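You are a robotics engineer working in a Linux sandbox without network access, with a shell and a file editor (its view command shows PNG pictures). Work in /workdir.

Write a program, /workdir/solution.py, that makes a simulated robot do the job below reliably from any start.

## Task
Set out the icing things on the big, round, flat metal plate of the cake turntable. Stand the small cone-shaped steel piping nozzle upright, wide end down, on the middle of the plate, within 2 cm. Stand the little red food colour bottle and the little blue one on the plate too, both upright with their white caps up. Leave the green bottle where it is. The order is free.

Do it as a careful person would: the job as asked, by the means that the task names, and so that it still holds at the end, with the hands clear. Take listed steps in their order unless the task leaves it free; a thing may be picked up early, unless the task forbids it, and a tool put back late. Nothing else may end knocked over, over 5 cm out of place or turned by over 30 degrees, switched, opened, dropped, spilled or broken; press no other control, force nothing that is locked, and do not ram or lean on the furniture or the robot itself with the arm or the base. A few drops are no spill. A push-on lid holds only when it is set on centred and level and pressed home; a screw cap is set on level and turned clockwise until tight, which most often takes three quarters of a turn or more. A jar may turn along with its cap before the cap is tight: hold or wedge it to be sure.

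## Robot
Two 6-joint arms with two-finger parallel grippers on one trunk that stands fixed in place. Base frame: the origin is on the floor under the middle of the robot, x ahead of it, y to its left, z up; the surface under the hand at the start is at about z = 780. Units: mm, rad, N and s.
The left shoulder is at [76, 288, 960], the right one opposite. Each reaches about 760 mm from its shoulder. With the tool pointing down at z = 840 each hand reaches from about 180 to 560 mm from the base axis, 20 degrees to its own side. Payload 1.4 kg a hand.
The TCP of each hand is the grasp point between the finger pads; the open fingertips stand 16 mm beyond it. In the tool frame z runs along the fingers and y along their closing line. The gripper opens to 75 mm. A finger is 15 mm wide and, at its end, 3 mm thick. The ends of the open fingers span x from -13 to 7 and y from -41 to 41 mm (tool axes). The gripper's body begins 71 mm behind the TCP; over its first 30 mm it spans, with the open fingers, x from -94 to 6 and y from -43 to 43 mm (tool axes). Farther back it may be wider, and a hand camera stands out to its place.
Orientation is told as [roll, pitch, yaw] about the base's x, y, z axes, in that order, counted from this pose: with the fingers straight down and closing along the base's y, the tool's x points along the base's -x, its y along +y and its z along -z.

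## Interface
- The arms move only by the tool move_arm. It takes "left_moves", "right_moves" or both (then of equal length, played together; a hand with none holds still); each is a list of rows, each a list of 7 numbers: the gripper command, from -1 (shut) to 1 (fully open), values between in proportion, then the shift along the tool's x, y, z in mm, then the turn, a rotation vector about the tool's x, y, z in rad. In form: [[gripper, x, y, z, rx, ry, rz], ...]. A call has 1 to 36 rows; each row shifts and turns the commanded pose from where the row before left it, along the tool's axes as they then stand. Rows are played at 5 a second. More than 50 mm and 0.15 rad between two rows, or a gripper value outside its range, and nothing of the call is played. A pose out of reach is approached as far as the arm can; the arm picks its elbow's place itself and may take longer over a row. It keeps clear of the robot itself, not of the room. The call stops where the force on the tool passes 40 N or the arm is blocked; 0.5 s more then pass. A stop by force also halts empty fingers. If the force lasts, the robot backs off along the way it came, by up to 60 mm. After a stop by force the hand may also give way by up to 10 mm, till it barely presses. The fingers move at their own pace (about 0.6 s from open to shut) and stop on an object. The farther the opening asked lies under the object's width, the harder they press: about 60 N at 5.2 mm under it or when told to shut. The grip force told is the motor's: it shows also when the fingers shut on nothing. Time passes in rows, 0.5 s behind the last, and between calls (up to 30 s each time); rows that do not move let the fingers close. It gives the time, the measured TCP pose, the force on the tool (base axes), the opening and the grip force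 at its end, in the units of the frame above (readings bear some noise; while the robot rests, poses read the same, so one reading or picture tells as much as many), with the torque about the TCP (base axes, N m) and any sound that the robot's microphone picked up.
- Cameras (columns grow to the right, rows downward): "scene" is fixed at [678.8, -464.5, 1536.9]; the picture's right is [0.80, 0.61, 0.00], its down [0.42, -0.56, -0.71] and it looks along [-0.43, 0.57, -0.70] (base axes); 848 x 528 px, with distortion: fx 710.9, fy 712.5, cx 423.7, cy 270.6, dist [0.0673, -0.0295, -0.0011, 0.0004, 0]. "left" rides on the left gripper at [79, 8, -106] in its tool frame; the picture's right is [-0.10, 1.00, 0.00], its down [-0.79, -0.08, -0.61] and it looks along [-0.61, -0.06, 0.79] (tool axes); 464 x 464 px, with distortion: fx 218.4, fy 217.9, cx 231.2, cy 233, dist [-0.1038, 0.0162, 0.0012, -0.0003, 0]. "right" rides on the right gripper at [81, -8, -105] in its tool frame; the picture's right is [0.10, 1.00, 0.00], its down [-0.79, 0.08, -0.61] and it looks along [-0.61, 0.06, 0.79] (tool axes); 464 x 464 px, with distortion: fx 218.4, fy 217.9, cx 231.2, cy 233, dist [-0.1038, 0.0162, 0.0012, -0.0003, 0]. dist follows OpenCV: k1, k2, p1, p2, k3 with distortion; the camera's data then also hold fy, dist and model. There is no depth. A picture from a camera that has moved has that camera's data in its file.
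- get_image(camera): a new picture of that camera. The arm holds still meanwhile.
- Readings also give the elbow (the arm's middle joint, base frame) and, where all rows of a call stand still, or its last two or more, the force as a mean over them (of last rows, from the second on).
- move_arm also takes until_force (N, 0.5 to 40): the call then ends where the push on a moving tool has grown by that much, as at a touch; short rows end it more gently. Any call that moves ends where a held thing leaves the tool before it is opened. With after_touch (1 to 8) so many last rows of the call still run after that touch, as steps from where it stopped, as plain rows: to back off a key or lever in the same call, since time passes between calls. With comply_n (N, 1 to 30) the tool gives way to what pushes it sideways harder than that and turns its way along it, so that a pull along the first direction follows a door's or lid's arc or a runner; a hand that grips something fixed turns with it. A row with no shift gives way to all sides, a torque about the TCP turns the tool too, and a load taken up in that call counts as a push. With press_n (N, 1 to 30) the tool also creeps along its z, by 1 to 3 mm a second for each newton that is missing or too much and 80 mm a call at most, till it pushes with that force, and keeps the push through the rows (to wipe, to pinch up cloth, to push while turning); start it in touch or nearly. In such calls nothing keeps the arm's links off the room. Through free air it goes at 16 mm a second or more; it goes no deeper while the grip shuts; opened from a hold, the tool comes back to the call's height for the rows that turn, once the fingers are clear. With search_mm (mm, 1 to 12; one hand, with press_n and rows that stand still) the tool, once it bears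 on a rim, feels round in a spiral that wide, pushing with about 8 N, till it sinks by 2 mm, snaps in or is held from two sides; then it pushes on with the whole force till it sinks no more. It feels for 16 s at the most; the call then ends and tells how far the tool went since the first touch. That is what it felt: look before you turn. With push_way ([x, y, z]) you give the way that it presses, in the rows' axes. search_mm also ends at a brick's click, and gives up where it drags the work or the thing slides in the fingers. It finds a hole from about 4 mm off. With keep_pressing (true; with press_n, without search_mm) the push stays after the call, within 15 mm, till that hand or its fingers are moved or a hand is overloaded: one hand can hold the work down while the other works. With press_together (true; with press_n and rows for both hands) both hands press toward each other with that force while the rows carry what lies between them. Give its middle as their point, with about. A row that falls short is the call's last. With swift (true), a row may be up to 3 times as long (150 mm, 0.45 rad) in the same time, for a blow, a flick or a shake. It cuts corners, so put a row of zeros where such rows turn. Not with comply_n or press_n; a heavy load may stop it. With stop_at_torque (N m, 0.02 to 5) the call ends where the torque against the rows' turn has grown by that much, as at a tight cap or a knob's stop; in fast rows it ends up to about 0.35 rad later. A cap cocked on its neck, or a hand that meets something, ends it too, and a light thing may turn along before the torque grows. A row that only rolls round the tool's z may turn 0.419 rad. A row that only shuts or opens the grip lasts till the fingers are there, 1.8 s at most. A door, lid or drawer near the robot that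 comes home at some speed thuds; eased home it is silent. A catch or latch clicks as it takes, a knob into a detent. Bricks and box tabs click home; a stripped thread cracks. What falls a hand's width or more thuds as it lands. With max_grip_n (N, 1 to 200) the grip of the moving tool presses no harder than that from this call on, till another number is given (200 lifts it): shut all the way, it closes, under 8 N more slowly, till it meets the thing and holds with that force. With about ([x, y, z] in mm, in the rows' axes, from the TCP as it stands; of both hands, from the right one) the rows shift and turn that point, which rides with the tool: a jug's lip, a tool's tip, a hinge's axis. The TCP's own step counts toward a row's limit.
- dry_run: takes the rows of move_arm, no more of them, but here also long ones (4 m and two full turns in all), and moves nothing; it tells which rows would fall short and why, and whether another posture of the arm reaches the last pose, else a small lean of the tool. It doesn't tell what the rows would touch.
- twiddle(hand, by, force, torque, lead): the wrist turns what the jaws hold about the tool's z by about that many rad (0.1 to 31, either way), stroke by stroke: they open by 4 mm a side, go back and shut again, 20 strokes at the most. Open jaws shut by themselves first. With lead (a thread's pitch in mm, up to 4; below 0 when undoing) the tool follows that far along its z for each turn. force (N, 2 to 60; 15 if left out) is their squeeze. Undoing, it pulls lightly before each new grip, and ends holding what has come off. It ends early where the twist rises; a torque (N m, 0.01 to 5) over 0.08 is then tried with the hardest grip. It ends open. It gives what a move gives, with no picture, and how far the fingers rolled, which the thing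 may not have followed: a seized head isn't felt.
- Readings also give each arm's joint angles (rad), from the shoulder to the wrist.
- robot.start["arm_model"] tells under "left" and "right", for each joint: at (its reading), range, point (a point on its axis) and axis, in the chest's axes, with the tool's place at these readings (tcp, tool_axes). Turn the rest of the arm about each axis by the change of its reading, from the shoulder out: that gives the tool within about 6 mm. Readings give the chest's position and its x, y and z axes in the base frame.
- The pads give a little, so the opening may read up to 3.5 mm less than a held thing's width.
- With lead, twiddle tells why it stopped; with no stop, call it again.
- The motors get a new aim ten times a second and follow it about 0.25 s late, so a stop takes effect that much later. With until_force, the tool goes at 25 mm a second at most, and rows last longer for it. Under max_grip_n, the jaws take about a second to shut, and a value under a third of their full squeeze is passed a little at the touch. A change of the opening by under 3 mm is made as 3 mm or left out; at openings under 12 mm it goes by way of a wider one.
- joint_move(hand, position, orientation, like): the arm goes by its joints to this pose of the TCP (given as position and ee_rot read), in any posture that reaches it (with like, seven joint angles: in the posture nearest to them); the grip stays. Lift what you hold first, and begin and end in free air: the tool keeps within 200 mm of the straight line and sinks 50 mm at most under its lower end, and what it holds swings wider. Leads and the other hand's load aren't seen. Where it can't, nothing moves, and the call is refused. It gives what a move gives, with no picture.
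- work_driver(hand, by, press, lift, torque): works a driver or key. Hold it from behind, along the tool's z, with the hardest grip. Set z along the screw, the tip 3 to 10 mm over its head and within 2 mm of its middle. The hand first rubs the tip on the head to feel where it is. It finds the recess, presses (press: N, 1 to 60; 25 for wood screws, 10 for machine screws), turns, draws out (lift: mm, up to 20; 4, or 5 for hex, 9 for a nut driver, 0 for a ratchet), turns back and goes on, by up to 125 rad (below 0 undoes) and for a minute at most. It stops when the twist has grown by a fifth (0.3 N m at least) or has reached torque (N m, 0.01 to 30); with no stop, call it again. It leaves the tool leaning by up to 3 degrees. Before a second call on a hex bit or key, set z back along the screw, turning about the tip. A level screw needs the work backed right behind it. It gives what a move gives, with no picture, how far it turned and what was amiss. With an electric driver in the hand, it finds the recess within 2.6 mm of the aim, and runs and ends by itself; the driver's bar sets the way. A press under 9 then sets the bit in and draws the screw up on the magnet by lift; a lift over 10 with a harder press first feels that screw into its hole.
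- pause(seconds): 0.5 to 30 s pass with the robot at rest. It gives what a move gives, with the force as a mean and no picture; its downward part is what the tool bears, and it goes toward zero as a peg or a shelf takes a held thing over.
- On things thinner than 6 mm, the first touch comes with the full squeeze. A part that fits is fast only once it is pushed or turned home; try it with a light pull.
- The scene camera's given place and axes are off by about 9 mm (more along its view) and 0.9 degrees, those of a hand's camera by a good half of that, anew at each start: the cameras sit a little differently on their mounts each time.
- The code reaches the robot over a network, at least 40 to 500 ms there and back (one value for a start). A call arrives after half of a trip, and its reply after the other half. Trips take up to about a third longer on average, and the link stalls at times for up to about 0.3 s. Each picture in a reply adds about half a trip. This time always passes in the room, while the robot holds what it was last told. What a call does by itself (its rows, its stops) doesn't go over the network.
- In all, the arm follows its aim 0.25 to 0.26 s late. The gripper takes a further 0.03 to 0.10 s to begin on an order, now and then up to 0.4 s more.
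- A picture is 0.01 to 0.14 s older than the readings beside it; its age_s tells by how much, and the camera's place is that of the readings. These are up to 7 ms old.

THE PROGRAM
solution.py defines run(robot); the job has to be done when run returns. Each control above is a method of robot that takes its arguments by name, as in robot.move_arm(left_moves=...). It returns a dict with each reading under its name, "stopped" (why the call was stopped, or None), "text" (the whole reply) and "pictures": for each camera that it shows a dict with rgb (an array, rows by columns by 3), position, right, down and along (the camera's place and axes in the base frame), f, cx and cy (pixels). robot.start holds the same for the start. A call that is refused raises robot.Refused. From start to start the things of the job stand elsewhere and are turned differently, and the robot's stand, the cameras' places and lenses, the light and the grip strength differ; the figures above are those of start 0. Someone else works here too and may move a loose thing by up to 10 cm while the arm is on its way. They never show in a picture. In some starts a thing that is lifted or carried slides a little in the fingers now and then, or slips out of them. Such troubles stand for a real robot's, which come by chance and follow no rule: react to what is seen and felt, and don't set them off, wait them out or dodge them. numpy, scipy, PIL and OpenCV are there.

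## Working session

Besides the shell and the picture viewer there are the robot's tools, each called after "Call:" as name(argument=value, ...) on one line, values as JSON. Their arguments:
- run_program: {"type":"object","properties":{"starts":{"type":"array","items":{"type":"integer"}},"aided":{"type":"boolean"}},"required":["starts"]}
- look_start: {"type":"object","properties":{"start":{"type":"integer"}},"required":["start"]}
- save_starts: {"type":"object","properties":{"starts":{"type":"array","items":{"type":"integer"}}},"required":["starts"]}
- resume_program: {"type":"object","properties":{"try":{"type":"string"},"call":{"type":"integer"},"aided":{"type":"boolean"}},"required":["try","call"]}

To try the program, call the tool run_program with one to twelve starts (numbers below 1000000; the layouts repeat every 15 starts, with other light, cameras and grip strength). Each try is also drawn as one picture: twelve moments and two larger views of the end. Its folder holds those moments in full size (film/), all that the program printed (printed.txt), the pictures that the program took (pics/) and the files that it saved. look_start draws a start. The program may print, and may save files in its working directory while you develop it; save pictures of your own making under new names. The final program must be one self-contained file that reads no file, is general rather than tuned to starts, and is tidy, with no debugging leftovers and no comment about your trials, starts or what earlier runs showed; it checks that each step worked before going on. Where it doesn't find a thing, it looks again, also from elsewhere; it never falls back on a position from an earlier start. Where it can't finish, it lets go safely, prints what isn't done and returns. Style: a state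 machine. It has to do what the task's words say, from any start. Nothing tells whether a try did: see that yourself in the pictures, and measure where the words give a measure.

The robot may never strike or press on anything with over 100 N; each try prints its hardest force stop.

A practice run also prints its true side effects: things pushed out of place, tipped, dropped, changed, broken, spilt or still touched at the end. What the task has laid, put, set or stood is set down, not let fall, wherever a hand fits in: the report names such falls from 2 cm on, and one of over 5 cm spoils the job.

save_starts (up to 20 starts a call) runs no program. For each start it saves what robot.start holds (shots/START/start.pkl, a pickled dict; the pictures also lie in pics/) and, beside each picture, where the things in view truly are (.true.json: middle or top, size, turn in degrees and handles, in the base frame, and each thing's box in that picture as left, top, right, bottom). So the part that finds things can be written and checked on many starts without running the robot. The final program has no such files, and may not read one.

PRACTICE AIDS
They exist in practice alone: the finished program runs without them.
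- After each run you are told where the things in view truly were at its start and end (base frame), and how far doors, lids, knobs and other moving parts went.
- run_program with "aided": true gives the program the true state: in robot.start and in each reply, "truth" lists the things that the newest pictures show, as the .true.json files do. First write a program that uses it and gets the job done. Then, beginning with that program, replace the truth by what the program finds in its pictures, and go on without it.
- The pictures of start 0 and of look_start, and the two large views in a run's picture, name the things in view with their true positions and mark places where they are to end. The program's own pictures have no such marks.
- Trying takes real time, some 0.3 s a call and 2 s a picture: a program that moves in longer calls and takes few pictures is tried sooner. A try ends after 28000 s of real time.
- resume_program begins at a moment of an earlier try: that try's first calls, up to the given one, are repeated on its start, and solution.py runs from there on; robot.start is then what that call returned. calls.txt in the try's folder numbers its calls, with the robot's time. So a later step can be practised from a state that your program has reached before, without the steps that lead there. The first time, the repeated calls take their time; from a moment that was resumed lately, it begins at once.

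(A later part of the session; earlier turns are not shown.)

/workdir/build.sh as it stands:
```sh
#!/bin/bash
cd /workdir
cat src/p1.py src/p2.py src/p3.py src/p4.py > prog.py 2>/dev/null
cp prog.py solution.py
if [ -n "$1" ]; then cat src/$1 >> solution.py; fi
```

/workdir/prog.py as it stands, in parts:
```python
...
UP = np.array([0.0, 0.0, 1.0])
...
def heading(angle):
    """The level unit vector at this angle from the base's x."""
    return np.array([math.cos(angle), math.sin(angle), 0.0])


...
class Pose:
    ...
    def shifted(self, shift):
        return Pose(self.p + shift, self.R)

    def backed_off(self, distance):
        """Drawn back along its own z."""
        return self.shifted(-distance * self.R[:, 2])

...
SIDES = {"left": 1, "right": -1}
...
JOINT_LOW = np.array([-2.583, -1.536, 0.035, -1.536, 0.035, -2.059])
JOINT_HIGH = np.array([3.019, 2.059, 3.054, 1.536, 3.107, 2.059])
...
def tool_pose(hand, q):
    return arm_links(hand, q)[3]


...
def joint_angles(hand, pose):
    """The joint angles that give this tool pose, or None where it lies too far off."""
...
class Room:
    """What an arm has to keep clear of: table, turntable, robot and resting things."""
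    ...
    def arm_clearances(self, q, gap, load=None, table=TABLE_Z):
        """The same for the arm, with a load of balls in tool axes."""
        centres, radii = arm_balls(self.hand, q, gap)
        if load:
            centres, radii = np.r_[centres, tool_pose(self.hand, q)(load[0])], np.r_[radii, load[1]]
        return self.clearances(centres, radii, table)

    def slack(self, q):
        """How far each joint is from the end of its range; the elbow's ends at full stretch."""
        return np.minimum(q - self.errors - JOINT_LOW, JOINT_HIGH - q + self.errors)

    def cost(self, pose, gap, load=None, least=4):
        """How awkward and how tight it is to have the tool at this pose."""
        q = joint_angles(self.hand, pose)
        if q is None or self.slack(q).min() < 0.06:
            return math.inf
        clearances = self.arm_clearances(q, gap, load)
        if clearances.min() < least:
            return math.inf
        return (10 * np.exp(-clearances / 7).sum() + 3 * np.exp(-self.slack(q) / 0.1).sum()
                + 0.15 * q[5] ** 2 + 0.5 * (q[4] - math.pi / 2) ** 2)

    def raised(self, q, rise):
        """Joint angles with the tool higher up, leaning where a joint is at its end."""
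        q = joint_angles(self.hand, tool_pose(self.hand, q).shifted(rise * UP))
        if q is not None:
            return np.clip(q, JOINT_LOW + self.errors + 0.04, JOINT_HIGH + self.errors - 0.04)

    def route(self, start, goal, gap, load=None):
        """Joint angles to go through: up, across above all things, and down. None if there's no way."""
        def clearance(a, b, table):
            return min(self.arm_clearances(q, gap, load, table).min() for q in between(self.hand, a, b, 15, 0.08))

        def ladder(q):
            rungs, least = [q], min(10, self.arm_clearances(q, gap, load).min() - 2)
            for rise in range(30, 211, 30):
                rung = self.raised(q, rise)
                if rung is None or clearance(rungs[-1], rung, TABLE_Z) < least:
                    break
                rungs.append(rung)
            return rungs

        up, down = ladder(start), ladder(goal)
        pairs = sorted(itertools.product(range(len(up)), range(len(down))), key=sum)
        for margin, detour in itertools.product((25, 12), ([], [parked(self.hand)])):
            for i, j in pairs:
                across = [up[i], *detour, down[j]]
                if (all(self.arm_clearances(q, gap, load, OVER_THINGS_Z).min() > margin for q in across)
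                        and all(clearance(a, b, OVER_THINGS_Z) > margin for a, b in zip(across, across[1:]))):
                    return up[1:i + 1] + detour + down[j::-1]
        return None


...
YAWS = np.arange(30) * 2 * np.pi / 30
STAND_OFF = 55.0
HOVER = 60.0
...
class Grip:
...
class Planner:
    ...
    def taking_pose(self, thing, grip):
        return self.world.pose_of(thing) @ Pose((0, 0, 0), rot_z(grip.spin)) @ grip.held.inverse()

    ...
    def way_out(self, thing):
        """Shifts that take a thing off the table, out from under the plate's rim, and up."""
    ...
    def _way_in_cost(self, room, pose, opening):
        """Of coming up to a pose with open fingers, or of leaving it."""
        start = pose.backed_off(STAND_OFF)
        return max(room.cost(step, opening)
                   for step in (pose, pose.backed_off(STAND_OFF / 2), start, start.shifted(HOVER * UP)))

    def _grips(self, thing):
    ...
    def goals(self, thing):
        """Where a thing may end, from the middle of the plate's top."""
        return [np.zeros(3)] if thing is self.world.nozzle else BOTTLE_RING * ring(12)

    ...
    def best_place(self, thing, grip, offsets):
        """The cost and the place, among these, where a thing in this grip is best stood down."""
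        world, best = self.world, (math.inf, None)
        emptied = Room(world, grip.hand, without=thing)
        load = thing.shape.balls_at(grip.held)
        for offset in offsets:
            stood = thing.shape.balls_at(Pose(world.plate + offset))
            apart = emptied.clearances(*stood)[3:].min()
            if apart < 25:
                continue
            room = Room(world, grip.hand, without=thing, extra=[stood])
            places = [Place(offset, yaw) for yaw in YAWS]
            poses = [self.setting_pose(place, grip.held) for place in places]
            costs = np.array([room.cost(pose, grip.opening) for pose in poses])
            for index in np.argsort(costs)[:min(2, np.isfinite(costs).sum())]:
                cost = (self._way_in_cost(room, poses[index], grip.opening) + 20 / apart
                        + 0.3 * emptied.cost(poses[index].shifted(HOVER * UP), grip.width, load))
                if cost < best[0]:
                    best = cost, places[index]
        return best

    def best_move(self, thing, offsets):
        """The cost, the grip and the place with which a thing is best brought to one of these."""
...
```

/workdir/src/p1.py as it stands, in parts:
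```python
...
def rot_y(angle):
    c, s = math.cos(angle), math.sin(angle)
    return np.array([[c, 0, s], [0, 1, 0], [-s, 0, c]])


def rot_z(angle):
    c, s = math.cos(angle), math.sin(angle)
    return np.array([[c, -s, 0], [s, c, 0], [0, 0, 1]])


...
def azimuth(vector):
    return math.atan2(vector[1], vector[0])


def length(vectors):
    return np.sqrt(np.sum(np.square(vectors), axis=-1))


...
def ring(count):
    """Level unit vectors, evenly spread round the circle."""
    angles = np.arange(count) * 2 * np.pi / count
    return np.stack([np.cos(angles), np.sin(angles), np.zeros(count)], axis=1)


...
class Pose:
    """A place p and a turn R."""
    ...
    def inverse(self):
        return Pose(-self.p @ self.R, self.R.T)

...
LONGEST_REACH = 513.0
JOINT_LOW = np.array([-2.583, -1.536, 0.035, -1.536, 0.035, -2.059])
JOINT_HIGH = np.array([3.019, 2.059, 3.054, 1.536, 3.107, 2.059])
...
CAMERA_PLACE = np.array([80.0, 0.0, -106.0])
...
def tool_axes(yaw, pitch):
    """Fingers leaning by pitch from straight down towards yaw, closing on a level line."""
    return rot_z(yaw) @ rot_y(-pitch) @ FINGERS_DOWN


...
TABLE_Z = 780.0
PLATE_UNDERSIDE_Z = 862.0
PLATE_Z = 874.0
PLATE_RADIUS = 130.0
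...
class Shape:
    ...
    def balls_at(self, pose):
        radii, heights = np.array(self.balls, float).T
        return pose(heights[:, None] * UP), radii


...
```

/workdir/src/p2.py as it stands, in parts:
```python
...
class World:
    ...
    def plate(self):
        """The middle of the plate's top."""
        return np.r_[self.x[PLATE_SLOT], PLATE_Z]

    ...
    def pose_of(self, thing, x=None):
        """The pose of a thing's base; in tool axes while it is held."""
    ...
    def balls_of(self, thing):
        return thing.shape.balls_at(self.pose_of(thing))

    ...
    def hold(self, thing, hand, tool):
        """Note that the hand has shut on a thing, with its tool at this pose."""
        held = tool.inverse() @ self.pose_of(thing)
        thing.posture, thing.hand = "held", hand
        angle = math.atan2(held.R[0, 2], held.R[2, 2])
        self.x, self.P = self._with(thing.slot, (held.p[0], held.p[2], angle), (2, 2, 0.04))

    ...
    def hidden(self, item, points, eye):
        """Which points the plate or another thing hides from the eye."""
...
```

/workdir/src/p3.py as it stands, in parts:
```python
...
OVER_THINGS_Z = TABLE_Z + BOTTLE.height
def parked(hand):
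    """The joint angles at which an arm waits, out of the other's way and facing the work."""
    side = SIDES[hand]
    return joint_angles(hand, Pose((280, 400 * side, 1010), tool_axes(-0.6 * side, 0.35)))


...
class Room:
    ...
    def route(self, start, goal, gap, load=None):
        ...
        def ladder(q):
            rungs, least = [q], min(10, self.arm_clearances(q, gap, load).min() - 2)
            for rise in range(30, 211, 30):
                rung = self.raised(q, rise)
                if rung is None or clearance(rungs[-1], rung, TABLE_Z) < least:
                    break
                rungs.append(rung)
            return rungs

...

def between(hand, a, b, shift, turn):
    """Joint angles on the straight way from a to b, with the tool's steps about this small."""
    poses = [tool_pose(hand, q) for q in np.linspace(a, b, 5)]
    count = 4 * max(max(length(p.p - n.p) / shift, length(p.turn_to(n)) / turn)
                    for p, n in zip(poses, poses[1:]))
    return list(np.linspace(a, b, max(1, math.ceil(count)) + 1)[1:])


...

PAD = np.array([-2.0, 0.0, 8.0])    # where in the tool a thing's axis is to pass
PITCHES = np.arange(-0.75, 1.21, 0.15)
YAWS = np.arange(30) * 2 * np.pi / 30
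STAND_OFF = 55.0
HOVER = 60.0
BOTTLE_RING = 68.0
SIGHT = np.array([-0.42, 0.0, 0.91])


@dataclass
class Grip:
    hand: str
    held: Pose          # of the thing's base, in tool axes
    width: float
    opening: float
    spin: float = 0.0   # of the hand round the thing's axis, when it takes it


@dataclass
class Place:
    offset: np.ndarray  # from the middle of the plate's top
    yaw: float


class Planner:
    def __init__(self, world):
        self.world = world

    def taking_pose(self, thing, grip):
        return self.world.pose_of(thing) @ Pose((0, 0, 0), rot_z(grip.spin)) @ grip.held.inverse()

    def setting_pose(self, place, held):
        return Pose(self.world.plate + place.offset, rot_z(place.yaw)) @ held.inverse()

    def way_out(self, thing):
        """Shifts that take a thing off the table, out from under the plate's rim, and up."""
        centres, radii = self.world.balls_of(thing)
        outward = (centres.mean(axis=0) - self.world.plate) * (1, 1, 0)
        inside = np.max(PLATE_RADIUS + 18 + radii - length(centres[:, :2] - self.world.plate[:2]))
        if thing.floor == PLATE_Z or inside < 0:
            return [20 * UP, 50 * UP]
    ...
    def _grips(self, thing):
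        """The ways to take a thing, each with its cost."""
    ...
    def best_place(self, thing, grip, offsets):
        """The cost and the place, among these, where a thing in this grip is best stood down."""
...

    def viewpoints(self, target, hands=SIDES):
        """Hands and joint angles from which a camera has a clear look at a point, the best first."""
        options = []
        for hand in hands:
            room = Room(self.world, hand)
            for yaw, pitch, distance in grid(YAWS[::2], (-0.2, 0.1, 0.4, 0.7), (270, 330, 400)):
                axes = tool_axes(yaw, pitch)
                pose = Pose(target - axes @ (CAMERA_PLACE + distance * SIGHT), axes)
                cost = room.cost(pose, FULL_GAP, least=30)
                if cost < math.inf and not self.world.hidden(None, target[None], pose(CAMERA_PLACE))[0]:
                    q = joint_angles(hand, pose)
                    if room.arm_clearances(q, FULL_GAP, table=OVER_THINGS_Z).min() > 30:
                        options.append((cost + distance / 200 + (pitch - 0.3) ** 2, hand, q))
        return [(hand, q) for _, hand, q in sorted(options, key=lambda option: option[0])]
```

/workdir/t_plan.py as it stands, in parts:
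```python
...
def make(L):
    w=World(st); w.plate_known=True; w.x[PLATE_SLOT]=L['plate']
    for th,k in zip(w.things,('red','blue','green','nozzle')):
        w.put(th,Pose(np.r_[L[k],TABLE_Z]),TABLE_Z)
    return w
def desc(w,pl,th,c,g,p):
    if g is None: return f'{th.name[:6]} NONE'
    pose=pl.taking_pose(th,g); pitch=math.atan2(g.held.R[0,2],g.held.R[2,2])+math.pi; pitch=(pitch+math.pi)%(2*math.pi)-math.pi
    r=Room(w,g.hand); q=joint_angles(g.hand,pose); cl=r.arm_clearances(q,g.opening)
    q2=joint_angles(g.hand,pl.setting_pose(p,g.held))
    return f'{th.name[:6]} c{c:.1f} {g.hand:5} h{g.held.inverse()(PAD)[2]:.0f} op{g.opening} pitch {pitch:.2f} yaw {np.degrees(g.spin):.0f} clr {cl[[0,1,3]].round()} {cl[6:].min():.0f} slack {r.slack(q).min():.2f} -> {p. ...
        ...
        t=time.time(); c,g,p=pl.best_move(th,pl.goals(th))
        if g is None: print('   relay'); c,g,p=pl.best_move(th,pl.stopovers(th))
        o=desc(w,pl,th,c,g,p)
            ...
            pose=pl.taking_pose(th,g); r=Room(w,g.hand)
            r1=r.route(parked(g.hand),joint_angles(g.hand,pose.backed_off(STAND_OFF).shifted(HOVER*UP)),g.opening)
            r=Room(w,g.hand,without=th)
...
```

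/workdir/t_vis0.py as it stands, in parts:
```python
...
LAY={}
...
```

```bash
cd /workdir && python3 - <<'E'
p=open('src/p3.py').read()
old=p[p.index('    def cost(self, pose, gap'):p.index('    def route(')]
new='''    def cost(self, pose, gap, load=None, least=4):
        """How awkward and how tight it is to have the tool at this pose."""
        q = joint_angles(self.hand, pose)
        if q is None or self.slack(q).min() < 0.05:
            return math.inf
        clearances = self.arm_clearances(q, gap, load)
        if clearances.min() < least:
            return math.inf
        return (10 * np.exp(-clearances / 7).sum() + 3 * np.exp(-self.slack(q) / 0.1).sum()
                + 0.15 * q[5] ** 2 + 0.5 * (q[4] - math.pi / 2) ** 2)

    def raised(self, q, rise):
        """Joint angles with the tool higher up; it leans or draws in where the arm is at its end."""
        pose = tool_pose(self.hand, q).shifted(rise * UP)
        inward = -heading(-SIDES[self.hand] * q[0])
        options = (joint_angles(self.hand, pose.shifted(way * inward)) for way in range(0, 200, 5))
        q = next((option for option in options if option is not None), q)
        return np.clip(q, JOINT_LOW + self.errors + 0.04, JOINT_HIGH + self.errors - 0.04)

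'''
p=p.replace(old,new)
p=p.replace("if rung is None or clearance(","if clearance(")
p=p.replace('''        start = pose.backed_off(STAND_OFF)
        return max(room.cost(step, opening)
                   for step in (pose, pose.backed_off(STAND_OFF / 2), start, start.shifted(HOVER * UP)))
''','''        cost = max(room.cost(pose.backed_off(way), opening) for way in (0, STAND_OFF / 2, STAND_OFF))
        if cost < math.inf:
            hover = room.raised(joint_angles(room.hand, pose.backed_off(STAND_OFF)), HOVER / 2)
            if room.arm_clearances(hover, opening).min() < 8:
                return math.inf
        return cost
''')
p=p.replace("emptied.cost(poses[index].shifted(HOVER * UP), grip.width, load))","emptied.cost(poses[index].shifted(25 * UP), grip.width, load))")
p=p.replace("STAND_OFF = 55.0","STAND_OFF = 45.0")
open('src/p3.py','w').write(p)
E
./build.sh
cat > t_plan2.py <<'E'
from t_plan import *
import prog
for s,k in ((0,'blue'),(1,'nozzle'),(4,'red'),(6,'blue'),(11,'blue'),(12,'nozzle'),(14,'nozzle'),(9,'nozzle')):
  for fine in (0,1):
    prog.PITCHES=np.arange(-0.75,1.26,0.05 if fine else .15); prog.YAWS=np.arange(0,360,4 if fine else 12)*np.pi/180
    w=make(LAY[s]); pl=Planner(w); th=getattr(w,k); t=time.time()
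    print(s,desc(w,pl,th,*pl.best_move(th,pl.goals(th))),round(time.time()-t,1),flush=True)
E
export OMP_NUM_THREADS=1; python3 t_plan2.py & python3 t_plan.py 1 2 7 12 > /tmp/a.txt; wait; grep -c None /tmp/a.txt; grep None /tmp/a.txt
```

```text
0 blue b c18.4 right h38 op56 pitch 1.05 yaw 84 clr [  4.   4. 226.] 15 slack 0.61 -> [ 34. -59.   0.] yaw 36 slack 1.31 0.6
0 blue b c10.5 right h38 op56 pitch -0.70 yaw 272 clr [ 28.  21. 193.] 15 slack 0.21 -> [-59. -34.   0.] yaw 156 slack 0.37 4.3
1 piping NONE 0.8
1 piping NONE 6.3
4 red bo c16.9 left  h38 op56 pitch -0.75 yaw 216 clr [24. 11. 33.] 8 slack 0.32 -> [-59.  34.   0.] yaw 96 slack 0.45 1.2
4 red bo c16.2 left  h38 op56 pitch -0.70 yaw 212 clr [28. 11. 32.] 12 slack 0.20 -> [-34.  59.   0.] yaw 100 slack 0.44 9.4
6 blue b c12.9 right h61 op44 pitch 1.20 yaw 60 clr [  4.  16. 183.] 12 slack 0.80 -> [ -0. -68.   0.] yaw 48 slack 1.12 0.3
6 blue b c8.9 right h61 op44 pitch 1.15 yaw 64 clr [ 12.  20. 171.] 12 slack 0.58 -> [ 34. -59.   0.] yaw 48 slack 1.29 2.5
11 blue b c14.5 right h61 op44 pitch 1.20 yaw 0 clr [  4.  45. 188.] 9 slack 0.78 -> [-59. -34.   0.] yaw 36 slack 1.13 0.4
11 blue b c9.9 right h61 op44 pitch 1.10 yaw 4 clr [ 19.  53. 182.] 8 slack 0.60 -> [ -0. -68.   0.] yaw 32 slack 1.38 1.6
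12 piping c9.6 left  h28 op46 pitch -0.60 yaw 216 clr [18. 20. 29.] 14 slack 0.47 -> [0. 0. 0.] yaw 84 slack 0.41 1.0
12 piping c9.6 left  h28 op46 pitch -0.55 yaw 212 clr [18. 20. 28.] 14 slack 0.36 -> [0. 0. 0.] yaw 236 slack 0.42 8.3
14 piping NONE 1.0
14 piping NONE 7.4
9 piping c10.2 left  h28 op46 pitch 0.90 yaw 324 clr [17. 12. 50.] 13 slack 0.26 -> [0. 0. 0.] yaw 336 slack 0.89 0.7
9 piping c9.7 left  h28 op46 pitch 0.90 yaw 332 clr [17. 13. 39.] 13 slack 0.22 -> [0. 0. 0.] yaw 340 slack 0.89 5.6
0Traceback (most recent call last):
  File "/workdir/t_plan.py", line 27, in <module>
    r2=r.route(joint_angles(g.hand,pose.shifted(pl.way_out(th)[-1])),joint_angles(g.hand,pl.setting_pose(p,g.held).shifted(30*UP)),g.width,th.shape.balls_at(g.held))
  File "/workdir/prog.py", line 896, in route
    up, down = ladder(start), ladder(goal)
                              ~~~~~~^^^^^^
  File "/workdir/prog.py", line 888, in ladder
    rungs, least = [q], min(10, self.arm_clearances(q, gap, load).min() - 2)
                                ~~~~~~~~~~~~~~~~~~~^^^^^^^^^^^^^^
  File "/workdir/prog.py", line 854, in arm_clearances
    centres, radii = arm_balls(self.hand, q, gap)
                     ~~~~~~~~~^^^^^^^^^^^^^^^^^^^
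  File "/workdir/prog.py", line 181, in arm_balls
    elbow, forearm_end, wrist, tool = arm_links(hand, q)
                                      ~~~~~~~~~^^^^^^^^^
  File "/workdir/prog.py", line 163, in arm_links
    R = rot_z(-side * q[0])
                      ~^^^
TypeError: 'NoneType' object is not subscriptable
```

```bash
cd /workdir && python3 - <<'E'
p=open('src/p3.py').read()
old=p[p.index('    def raised(self'):p.index('    def route(')]
new='''    def raised(self, q, rise):
        """Joint angles with the tool higher up; it leans outward where the arm is at its end."""
        pose, swing = tool_pose(self.hand, q), rot_z(-SIDES[self.hand] * q[0])
        for lean in np.arange(0, 0.8, 0.04):
            turned = Pose(pose.p + rise * UP, swing @ rot_y(-lean) @ swing.T @ pose.R)
            higher = joint_angles(self.hand, turned)
            if higher is not None and self.slack(higher).min() > 0.03:
                return higher
        return None

'''
p=p.replace(old,new)
p=p.replace("if clearance(rungs[-1]","if rung is None or clearance(rungs[-1]")
p=p.replace("if room.arm_clearances(hover, opening).min() < 8:","if hover is None or room.arm_clearances(hover, opening).min() < 8:")
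open('src/p3.py','w').write(p)
E
./build.sh
cat > /tmp/t.py <<'E'
import sys; sys.path.insert(0,'/workdir')
from t_plan import *
for s in (1,14):
    w=make(LAY[s]); pl=Planner(w); th=w.nozzle
    G=sorted(pl._grips(th),key=lambda o:o[0])
    for c,g in G[:8]:
        print(s,desc(w,pl,th,c,g,Place(np.zeros(3),0)) if False else (round(c,1),g.hand,g.opening,round(math.atan2(g.held.R[0,2],g.held.R[2,2])+math.pi,2),round(np.degrees(g.spin)),g.held.inverse()(PAD)[2].round(),pl.best_place(th,g,pl.goals(th))))
E
python3 /tmp/t.py
```

```text
1 (np.float64(inf), 'right', 50, 5.53, 156, np.float64(21.0), (np.float64(6.776703346907645), Place(offset=array([0., 0., 0.]), yaw=np.float64(2.5132741228718345))))
1 (np.float64(inf), 'right', 50, 5.53, 144, np.float64(21.0), (np.float64(6.776703346907645), Place(offset=array([0., 0., 0.]), yaw=np.float64(2.5132741228718345))))
1 (np.float64(inf), 'right', 50, 5.53, 168, np.float64(21.0), (np.float64(6.776703346907645), Place(offset=array([0., 0., 0.]), yaw=np.float64(2.5132741228718345))))
1 (np.float64(inf), 'right', 36, 5.53, 156, np.float64(21.0), (np.float64(9.045564765847008), Place(offset=array([0., 0., 0.]), yaw=np.float64(2.5132741228718345))))
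1 (np.float64(inf), 'right', 36, 5.53, 144, np.float64(21.0), (np.float64(9.045564765847008), Place(offset=array([0., 0., 0.]), yaw=np.float64(2.5132741228718345))))
1 (np.float64(inf), 'right', 36, 5.53, 168, np.float64(21.0), (np.float64(9.045564765847008), Place(offset=array([0., 0., 0.]), yaw=np.float64(2.5132741228718345))))
1 (np.float64(inf), 'right', 50, 5.68, 156, np.float64(21.0), (np.float64(5.423265811057676), Place(offset=array([0., 0., 0.]), yaw=np.float64(4.817108735504349))))
1 (np.float64(inf), 'right', 50, 5.68, 144, np.float64(21.0), (np.float64(5.423265811057676), Place(offset=array([0., 0., 0.]), yaw=np.float64(4.817108735504349))))
14 (np.float64(13.9), 'right', 46, 5.98, 180, np.float64(28.0), (inf, None))
14 (np.float64(15.7), 'right', 34, 5.98, 180, np.float64(28.0), (inf, None))
14 (np.float64(inf), 'right', 50, 5.83, 144, np.float64(21.0), (np.float64(5.831867042657608), Place(offset=array([0., 0., 0.]), yaw=np.float64(5.026548245743669))))
14 (np.float64(inf), 'right', 36, 5.83, 144, np.float64(21.0), (np.float64(8.068644095938684), Place(offset=array([0., 0., 0.]), yaw=np.float64(5.026548245743669))))
14 (np.float64(inf), 'right', 50, 5.98, 180, np.float64(21.0), (inf, None))
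14 (np.float64(inf), 'right', 50, 5.98, 168, np.float64(21.0), (inf, None))
14 (np.float64(inf), 'right', 50, 5.98, 156, np.float64(21.0), (inf, None))
14 (np.float64(inf), 'right', 36, 5.98, 180, np.float64(21.0), (inf, None))
```

```bash
cd /workdir && sed -i 's/JOINT_LOW = np.array(\[-2.583, -1.536, 0.035,/JOINT_LOW = np.array([-2.583, -1.536, 0.42,/' src/p1.py && ./build.sh && cat > /tmp/t.py <<'E'
import sys; sys.path.insert(0,'/workdir')
from t_plan import *
for s,pitch,yaw,h,op in ((1,-.75,156,21,50),(1,-.6,156,21,50),(14,-.45,144,21,50),(14,-.45,168,21,50)):
    w=make(LAY[s]); pl=Planner(w); th=w.nozzle
    axes=tool_axes(0,pitch); g=Grip('right',Pose(h*UP-axes@PAD,axes).inverse(),19,op,np.radians(yaw))
    r=Room(w,'right'); e=Room(w,'right',without=th); P=pl.taking_pose(th,g)
    print(s,pitch,yaw)
    for p,room,load in [(P.backed_off(d),r,None) for d in (0,22,45)]+[(P.shifted(x),e,th.shape.balls_at(g.held)) for x in pl.way_out(th)]:
        q=joint_angles('right',p)
        print('  ',p.p.round(),None if q is None else (r.slack(q).round(2),room.arm_clearances(q,op,load).round()))
E
python3 /tmp/t.py
```

```text
1 -0.75 156
   [406.  36. 808.] (array([1.94, 1.11, 1.04, 0.87, 0.79, 0.38]), array([  7.,  24.,  22.,  68., 286., 148., 274., 287., 369.,  14.]))
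   [393.  42. 824.] (array([1.91, 1.14, 1.02, 0.79, 0.79, 0.43]), array([ 23.,  24.,  42.,  63., 270., 134., 282., 301., 384.,  19.]))
   [378.  48. 841.] (array([1.87, 1.17, 1.  , 0.71, 0.79, 0.48]), array([ 40.,  24.,  65.,  61., 248., 120., 290., 317., 399.,  30.]))
   [406.  36. 820.] (array([1.94, 1.14, 1.03, 0.84, 0.79, 0.38]), array([ 10.,  16.,  21.,  73., 280., 141., 274., 287., 369.]))
   [366.  50. 820.] (array([1.85, 1.13, 1.02, 0.74, 0.79, 0.51]), array([ 10.,  38.,  63.,  38., 255., 131., 294., 327., 409.]))
   [366.  50. 860.] (array([1.85, 1.21, 0.99, 0.64, 0.79, 0.51]), array([ 50.,  20.,  77.,  56., 229., 110., 295., 329., 411.]))
1 -0.6 156
   [407.  35. 809.] (array([1.98, 1.15, 1.02, 0.82, 0.94, 0.35]), array([ 11.,  16.,  21.,  90., 282., 145., 275., 287., 369.,  14.]))
   [396.  40. 827.] (array([1.95, 1.19, 1.01, 0.75, 0.94, 0.39]), array([ 29.,  16.,  40.,  88., 267., 130., 281., 299., 381.,  19.]))
   [384.  46. 846.] (array([1.92, 1.22, 0.98, 0.67, 0.94, 0.42]), array([ 48.,  15.,  62.,  77., 247., 116., 288., 312., 394.,  29.]))
   [407.  35. 821.] (array([1.98, 1.18, 1.01, 0.78, 0.94, 0.35]), array([ 10.,   9.,  21.,  96., 276., 139., 275., 287., 369.]))
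   [367.  49. 821.] (array([1.89, 1.19, 1.02, 0.72, 0.94, 0.47]), array([ 10.,  38.,  63.,  59., 252., 124., 294., 327., 409.]))
   [367.  49. 861.] (array([1.89, 1.26, 0.98, 0.61, 0.94, 0.47]), array([ 50.,  21.,  77.,  64., 228., 106., 295., 329., 411.]))
14 -0.45 144
   [302. 111. 809.] (array([1.75, 0.88, 0.41, 0.25, 1.11, 0.84]), array([ 11.,   7.,  28.,   4., 185.,  63.,  65., 276., 366.,  14.]))
   [294. 117. 829.] (array([1.74, 0.88, 0.32, 0.15, 1.11, 0.86]), array([ 31.,   9.,  44.,   2., 164.,  53.,  70., 293., 381.,  19.]))
   [286. 122. 850.] (array([1.72, 0.85, 0.18, 0.04, 1.12, 0.88]), array([ 52.,  10.,  64.,   1., 141.,  40.,  78., 304., 397.,  28.]))
   [302. 111. 821.] (array([1.75, 0.9 , 0.39, 0.21, 1.11, 0.84]), array([ 10.,   4.,  32.,   6., 176.,  59.,  65., 281., 369.]))
   [278. 113. 821.] (array([1.71, 0.92, 0.43, 0.22, 1.12, 0.89]), array([ 10.,  24.,  54., -14., 166.,  64.,  67., 299., 389.]))
   [278. 113. 861.] (array([1.71, 0.95, 0.34, 0.09, 1.12, 0.89]), array([ 50.,  11.,  75.,   9., 135.,  44.,  73., 305., 398.]))
14 -0.45 168
   [301. 110. 809.] (array([1.74, 1.17, 0.97, 0.71, 1.09, 0.39]), array([ 11.,  22.,  39.,  -2., 206., 100.,  59., 273., 366.,  14.]))
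   [292. 112. 829.] (array([1.72, 1.21, 0.95, 0.65, 1.09, 0.42]), array([ 31.,  22.,  53.,  -5., 187.,  91.,  65., 282., 376.,  19.]))
   [282. 114. 850.] (array([1.7 , 1.24, 0.92, 0.57, 1.09, 0.44]), array([ 52.,  23.,  73.,  -1., 167.,  84.,  70., 292., 386.,  28.]))
   [301. 110. 821.] (array([1.74, 1.19, 0.96, 0.68, 1.09, 0.39]), array([ 10.,  17.,  40.,   1., 197.,  94.,  62., 273., 368.]))
   [278. 112. 821.] (array([1.69, 1.2 , 0.98, 0.66, 1.09, 0.45]), array([ 10.,  38.,  63., -15., 186., 100.,  65., 294., 388.]))
   [278. 112. 861.] (array([1.69, 1.27, 0.92, 0.54, 1.09, 0.45]), array([ 50.,  21.,  77.,   9., 160.,  83.,  71., 295., 389.]))
```

```bash
cd /workdir && python3 - <<'E'
p=open('src/p3.py').read()
old=p[p.index('    def raised(self'):p.index('def between(')]
new='''    def moved(self, q, shift):
        """Joint angles with the tool shifted; it leans outward where the arm is at its end."""
        pose, swing = tool_pose(self.hand, q), rot_z(-SIDES[self.hand] * q[0])
        for lean in np.arange(0, 0.8, 0.04):
            moved = joint_angles(self.hand, Pose(pose.p + shift, swing @ rot_y(-lean) @ swing.T @ pose.R))
            if moved is not None and self.slack(moved).min() > 0.02:
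                return moved
        return None

    def ladder(self, q, gap, load):
        """Joint angles that lead up step by step, and round the plate's rim where it is in the way."""
        rungs, clearances = [q], self.arm_clearances(q, gap, load)
        while len(rungs) < 16:
            out = heading(azimuth(tool_pose(self.hand, rungs[-1]).p - self.plate))
            for margin, shift in itertools.product((14, 9, 5), (15 * UP, 8 * UP + 10 * out, 10 * out)):
                rung = self.moved(rungs[-1], shift)
                if rung is not None:
                    there = self.arm_clearances(rung, gap, load)
                    if np.all(there > np.minimum(margin, clearances - 0.5)):
                        break
            else:
                break
            rungs.append(rung)
            clearances = there
        return rungs

    def route(self, start, goal, gap, load=None):
        """Joint angles to go through: up, across above all things, and down. None if there's no way."""
        def is_clear(q):
            return self.arm_clearances(q, gap, load, table=OVER_THINGS_Z).min() > margin

        up, down = self.ladder(start, gap, load), self.ladder(goal, gap, load)
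        for margin, detour in itertools.product((24, 12), ([], [parked(self.hand)])):
            ends = [[k for k, q in enumerate(rungs) if is_clear(q)][::2] for rungs in (up, down)]
            for i, j in sorted(itertools.product(*ends), key=sum):
                across = [up[i], *detour, down[j]]
                if all(is_clear(q) for a, b in zip(across, across[1:])
                       for q in between(self.hand, a, b, 15, 0.08)):
                    return up[1:i + 1] + detour + down[j::-1]
        return None


'''
p=p.replace(old,new)
old=p[p.index('PAD = np'):p.index('    def viewpoints(')]
new='''PAD = np.array([-2.0, 0.0, 8.0])    # where in the tool a thing's axis is to pass
PITCHES = np.arange(-0.8, 1.21, 0.1)
YAWS = np.arange(60) * 2 * np.pi / 60
STAND_OFF = 45.0                    # from where the hand comes in along its fingers
OVER_PLACE = 20.0                   # from where a thing is lowered
BOTTLE_RING = 68.0
SIGHT = np.array([-0.42, 0.0, 0.91])


@dataclass
class Grip:
    hand: str
    held: Pose          # of the thing's base, in tool axes
    width: float
    opening: float
    spin: float = 0.0   # of the hand round the thing's axis, when it takes it


@dataclass
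class Place:
    offset: np.ndarray  # from the middle of the plate's top
    yaw: float


class Planner:
    def __init__(self, world):
        self.world = world

    def taking_pose(self, thing, grip):
        return self.world.pose_of(thing) @ Pose((0, 0, 0), rot_z(grip.spin)) @ grip.held.inverse()

    def setting_pose(self, place, held):
        return Pose(self.world.plate + place.offset, rot_z(place.yaw)) @ held.inverse()

    def first_lift(self, thing):
        """How far a thing may be lifted straight up."""
        centres, radii = self.world.balls_of(thing)
        near_rim = length(centres[:, :2] - self.world.plate[:2]) < PLATE_RADIUS + radii + 6
        if thing.floor == PLATE_Z or not near_rim.any():
            return 14
        return min(14, (PLATE_UNDERSIDE_Z - np.max((centres[:, 2] + radii)[near_rim])) * 0.6)

    def goals(self, thing):
        """Where a thing may end, from the middle of the plate's top."""
        return [np.zeros(3)] if thing is self.world.nozzle else BOTTLE_RING * ring(12)

    def stopovers(self):
        """Where a thing may be stood to be taken anew."""
        on_table = [210 * out + (TABLE_Z - PLATE_Z) * UP for out in ring(12) if out[0] < -0.4]
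        return list(90 * ring(8)) + [spot for spot in on_table if self.world.plate[0] + spot[0] > 320]

    def best_move(self, thing, offsets):
        """The cost, the grip and the place with which a thing is best brought to one of these."""
        best = math.inf, None, None
        takings = [self._best_spin(thing, *hold) for hold in self._holds(thing)]
        for taking, grip in sorted(takings, key=lambda option: option[0]):
            if taking + 2 >= best[0]:
                break
            setting, place = self.best_place(thing, grip, offsets, best[0] - taking)
            if place and self._has_routes(thing, grip, place):
                best = taking + setting, grip, place
        return best

    def best_place(self, thing, grip, offsets, bound=math.inf):
        """The cost and the place, among these, where a thing in this grip is best stood down."""
        best, emptied = (bound, None), Room(self.world, grip.hand, without=thing)
        for offset in offsets:
            stood = thing.shape.balls_at(Pose(self.world.plate + offset))
            apart = emptied.clearances(*stood)[3:].min()
            if apart < 25:
                continue
            room = Room(self.world, grip.hand, without=thing, extra=[stood])
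            for yaw in YAWS[::2]:
                pose = self.setting_pose(Place(offset, yaw), grip.held)
                if 20 / apart + room.cost(pose, grip.opening) < best[0]:
                    cost = 20 / apart + max(self._way_in_cost(room, pose, grip.opening),
                                            emptied.cost(pose.shifted(OVER_PLACE * UP), grip.width))
                    if cost < best[0]:
                        best = cost, Place(offset, yaw)
        return best

    def _holds(self, thing):
        """The ways in which a thing may sit in a hand, each with how little it is liked."""
        for hand, (rank, (height, width, openings)), pitch in itertools.product(
                SIDES, enumerate(thing.shape.grips), PITCHES):
            axes = tool_axes(0, pitch)
            held = Pose(height * UP - axes @ PAD, axes).inverse()
            yield 0.7 * rank + (pitch - 0.35) ** 2, hand, held, width, openings

    def _best_spin(self, thing, dislike, hand, held, width, openings):
        """The cost and the grip with which a thing is best taken into this hold."""
        best, room = (math.inf, None), Room(self.world, hand)
        for opening in openings:
            for spin in YAWS:
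                grip = Grip(hand, held, width, opening, spin)
                pose = self.taking_pose(thing, grip)
                if room.cost(pose, opening) < best[0]:
                    camera = pose.backed_off(STAND_OFF / 2)(CAMERA_PLACE)
                    unseen = self.world.hidden(thing, self.world.balls_of(thing)[0], camera).mean()
                    cost = self._way_in_cost(room, pose, opening) + 2 * unseen
                    if cost < best[0]:
                        best = cost, grip
            if best[0] < 4:
                break
        return best[0] + dislike, best[1]

    @staticmethod
    def _way_in_cost(room, pose, opening):
        """Of coming up to a pose with open fingers, or of leaving it."""
        return max(room.cost(pose.backed_off(way), opening) for way in (0, STAND_OFF / 2, STAND_OFF))

    def _has_routes(self, thing, grip, place):
        hand, taking = grip.hand, self.taking_pose(thing, grip)
        before, lifted, over = (joint_angles(hand, pose) for pose in (
            taking.backed_off(STAND_OFF), taking.shifted(self.first_lift(thing) * UP),
            self.setting_pose(place, grip.held).shifted(OVER_PLACE * UP)))
        return (lifted is not None
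                and Room(self.world, hand).route(parked(hand), before, grip.opening)
                and Room(self.world, hand, without=thing).route(
                    lifted, over, grip.width, thing.shape.balls_at(grip.held)))

'''
p=p.replace(old,new).replace("YAWS[::2], (-0.2","YAWS[::4], (-0.2")
open('src/p3.py','w').write(p)
p=open('t_plan.py').read()
p=p.replace("pl.stopovers(th)","pl.stopovers()").replace(".shifted(HOVER*UP)","").replace("pose.shifted(pl.way_out(th)[-1])","pose.shifted(pl.first_lift(th)*UP)").replace("30*UP","20*UP")
open('t_plan.py','w').write(p)
E
./build.sh
export OMP_NUM_THREADS=1; (python3 t_plan.py 0 1 2 3 4 5 6 7 > /tmp/a.txt 2>&1 & python3 t_plan.py 8 9 10 11 12 13 14 > /tmp/b.txt 2>&1; wait); cat /tmp/a.txt /tmp/b.txt
```

```text
0 piping c6.7 left  h28 op46 pitch 0.80 yaw 312 clr [17. 25. 36.] 13 slack 0.29 -> [0. 0. 0.] yaw 336 slack 1.09 routes 5 10 t 2.1 0.1
0 red bo c3.7 left  h38 op56 pitch 0.20 yaw 318 clr [29. 39. 78.] 16 slack 0.73 -> [-59.  34.   0.] yaw 336 slack 0.52 routes 3 10 t 4.1 0.1
0 blue b c8.0 right h38 op56 pitch -0.70 yaw 270 clr [ 28.  20. 200.] 15 slack 0.16 -> [-34. -59.   0.] yaw 288 slack 0.33 routes 4 11 t 1.3 0.1
1 piping c11.4 right h28 op46 pitch -0.70 yaw 156 clr [18. 17. 78.] 14 slack 0.37 -> [0. 0. 0.] yaw 276 slack 0.22 routes 7 21 t 2.2 0.2
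1 red bo c3.7 right h38 op56 pitch 0.30 yaw 0 clr [ 28. 104. 126.] 16 slack 1.07 -> [-59. -34.   0.] yaw 36 slack 0.49 routes 3 8 t 2.0 0.1
1 blue b c4.3 right h38 op56 pitch 0.60 yaw 30 clr [ 27.  38. 229.] 15 slack 0.58 -> [ 34. -59.   0.] yaw 60 slack 0.58 routes 4 10 t 0.9 0.1
2 piping c6.6 left  h28 op46 pitch 0.80 yaw 294 clr [17. 26. 35.] 13 slack 0.31 -> [0. 0. 0.] yaw 324 slack 1.12 routes 5 10 t 2.4 0.1
2 red bo c4.0 right h38 op56 pitch 0.60 yaw 48 clr [27. 37. 66.] 15 slack 0.71 -> [-59. -34.   0.] yaw 36 slack 1.05 routes 4 10 t 3.2 0.1
2 blue b c4.0 right h38 op56 pitch 0.40 yaw 18 clr [ 28.  57. 110.] 16 slack 0.99 -> [ 34. -59.   0.] yaw 36 slack 0.39 routes 3 8 t 2.3 0.1
3 piping c5.9 left  h28 op46 pitch 0.60 yaw 306 clr [ 17.  34. 172.] 13 slack 1.08 -> [0. 0. 0.] yaw 336 slack 0.58 routes 6 10 t 1.7 0.1
3 red bo c3.8 left  h38 op56 pitch 0.30 yaw 312 clr [28. 83. 80.] 16 slack 0.99 -> [-59.  34.   0.] yaw 336 slack 0.37 routes 3 8 t 3.7 0.1
3 blue b c4.0 right h38 op56 pitch 0.70 yaw 18 clr [ 27.  58. 213.] 15 slack 1.31 -> [-34. -59.   0.] yaw 36 slack 0.46 routes 4 8 t 1.7 0.1
4 piping c6.2 left  h28 op46 pitch -0.20 yaw 228 clr [19. 29. 58.] 14 slack 0.52 -> [0. 0. 0.] yaw 84 slack 0.33 routes 4 10 t 2.3 0.1
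4 red bo c8.7 left  h28 op56 pitch -0.70 yaw 216 clr [18. 14. 34.] 15 slack 0.30 -> [-34. -59.   0.] yaw 240 slack 0.45 routes 7 11 t 2.9 0.1
4 blue b c3.9 left  h38 op56 pitch 0.50 yaw 342 clr [ 27.  46. 205.] 15 slack 0.45 -> [68.  0.  0.] yaw 0 slack 0.85 routes 4 8 t 1.8 0.1
5 piping c5.3 left  h28 op46 pitch 0.20 yaw 354 clr [19. 37. 80.] 15 slack 0.71 -> [0. 0. 0.] yaw 348 slack 0.30 routes 4 10 t 2.5 0.1
5 red bo c3.7 left  h38 op56 pitch 0.20 yaw 306 clr [29. 93. 78.] 16 slack 0.81 -> [-59.  34.   0.] yaw 336 slack 0.49 routes 3 10 t 3.9 0.1
5 blue b c3.9 right h38 op56 pitch 0.60 yaw 24 clr [ 27.  83. 193.] 15 slack 1.31 -> [-34. -59.   0.] yaw 48 slack 0.45 routes 4 8 t 2.0 0.1
6 piping c7.8 left  h28 op46 pitch 0.90 yaw 318 clr [17. 15. 45.] 13 slack 0.25 -> [0. 0. 0.] yaw 336 slack 0.86 routes 5 11 t 2.0 0.1
6 red bo c4.3 right h38 op56 pitch 0.80 yaw 42 clr [27. 28. 58.] 15 slack 0.89 -> [-34. -59.   0.] yaw 48 slack 1.12 routes 4 10 t 3.5 0.1
6 blue b c8.5 right h61 op44 pitch 1.10 yaw 60 clr [ 19.  15. 171.] 12 slack 0.19 -> [-59.  34.   0.] yaw 36 slack 1.12 routes 5 14 t 0.8 0.1
7 piping c6.0 left  h28 op46 pitch 0.70 yaw 330 clr [17. 86. 54.] 13 slack 0.57 -> [0. 0. 0.] yaw 336 slack 0.60 routes 5 8 t 2.2 0.1
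7 red bo c4.4 right h38 op56 pitch 0.80 yaw 60 clr [ 27.  26. 246.] 15 slack 1.07 -> [-59. -34.   0.] yaw 36 slack 0.57 routes 4 9 t 1.6 0.1
7 blue b c5.6 right h38 op56 pitch 0.90 yaw 54 clr [ 27.  24. 209.] 15 slack 0.47 -> [ -0. -68.   0.] yaw 48 slack 0.41 routes 4 10 t 0.8 0.1
8 piping c6.2 left  h28 op46 pitch 0.90 yaw 342 clr [ 17.  33. 162.] 13 slack 1.22 -> [0. 0. 0.] yaw 336 slack 0.86 routes 5 10 t 1.8 0.1
8 red bo c3.9 left  h38 op56 pitch 0.50 yaw 312 clr [ 27. 133. 154.] 15 slack 0.43 -> [-59.  34.   0.] yaw 336 slack 0.50 routes 4 10 t 2.5 0.1
8 blue b c4.3 right h38 op56 pitch 0.80 yaw 12 clr [ 27.  87. 248.] 15 slack 1.03 -> [-34. -59.   0.] yaw 36 slack 0.28 routes 4 8 t 0.9 0.1
9 piping c7.9 left  h28 op46 pitch 0.90 yaw 330 clr [17. 14. 42.] 13 slack 0.23 -> [0. 0. 0.] yaw 336 slack 0.89 routes 5 11 t 1.8 0.1
9 red bo c3.7 left  h38 op56 pitch 0.30 yaw 306 clr [ 28. 100. 101.] 16 slack 0.72 -> [-59.  34.   0.] yaw 336 slack 0.69 routes 3 8 t 3.6 0.1
9 blue b c4.0 right h38 op56 pitch 0.50 yaw 66 clr [ 27.  37. 202.] 15 slack 1.09 -> [-34. -59.   0.] yaw 48 slack 0.44 routes 4 8 t 2.3 0.1
10 piping c6.7 right h28 op46 pitch 0.90 yaw 6 clr [17. 22. 81.] 13 slack 0.97 -> [0. 0. 0.] yaw 36 slack 0.95 routes 5 11 t 2.1 0.1
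10 red bo c3.9 left  h38 op56 pitch 0.30 yaw 306 clr [ 28.  50. 118.] 16 slack 0.70 -> [-59.  34.   0.] yaw 336 slack 0.31 routes 3 10 t 3.0 0.1
10 blue b c3.8 right h38 op56 pitch 0.50 yaw 6 clr [ 27. 103. 253.] 15 slack 0.89 -> [-34. -59.   0.] yaw 36 slack 0.54 routes 4 8 t 1.2 0.1
11 piping c5.7 left  h28 op46 pitch 0.50 yaw 300 clr [17. 37. 98.] 14 slack 0.98 -> [0. 0. 0.] yaw 336 slack 0.53 routes 4 8 t 2.2 0.1
11 red bo c3.7 left  h38 op56 pitch 0.30 yaw 312 clr [ 28.  55. 147.] 16 slack 0.48 -> [-59.  34.   0.] yaw 336 slack 0.47 routes 3 10 t 2.8 0.1
11 blue b c10.2 right h61 op44 pitch 1.10 yaw 0 clr [ 19.  48. 176.] 9 slack 0.15 -> [-34. -59.   0.] yaw 36 slack 1.31 routes 5 8 t 0.5 0.1
12 piping c8.1 left  h28 op46 pitch -0.50 yaw 210 clr [18. 20. 28.] 14 slack 0.29 -> [0. 0. 0.] yaw 84 slack 0.39 routes 5 13 t 2.2 0.1
12 red bo c3.9 right h38 op56 pitch 0.50 yaw 48 clr [ 27.  41. 102.] 15 slack 1.09 -> [-34. -59.   0.] yaw 48 slack 0.48 routes 4 8 t 3.1 0.1
12 blue b c4.0 left  h38 op56 pitch 0.40 yaw 354 clr [ 28.  29. 148.] 16 slack 0.53 -> [-59.  34.   0.] yaw 336 slack 0.84 routes 7 16 t 2.8 0.2
13 piping c6.6 left  h28 op46 pitch 0.70 yaw 324 clr [17. 23. 29.] 13 slack 0.35 -> [0. 0. 0.] yaw 348 slack 1.23 routes 5 10 t 1.9 0.1
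13 red bo c3.7 left  h38 op56 pitch 0.20 yaw 318 clr [ 29.  53. 111.] 16 slack 0.79 -> [-68.   0.   0.] yaw 348 slack 0.51 routes 3 10 t 3.7 0.1
13 blue b c4.4 right h38 op56 pitch 0.80 yaw 42 clr [ 27. 155. 207.] 15 slack 0.39 -> [ -0. -68.   0.] yaw 48 slack 0.56 routes 4 8 t 0.8 0.1
14 piping c15.3 right h28 op46 pitch -0.40 yaw 180 clr [18. 18.  8.] 14 slack 0.14 -> [0. 0. 0.] yaw 168 slack 0.09 routes 5 10 t 2.6 0.1
14 red bo c4.3 left  h38 op56 pitch 0.00 yaw 234 clr [30. 29. 32.] 16 slack 0.68 -> [-59.  34.   0.] yaw 336 slack 0.32 routes 5 10 t 3.9 0.1
14 blue b c3.8 right h38 op56 pitch 0.30 yaw 30 clr [ 28.  36. 227.] 16 slack 0.57 -> [-34. -59.   0.] yaw 48 slack 0.47 routes 3 10 t 1.7 0.1
```

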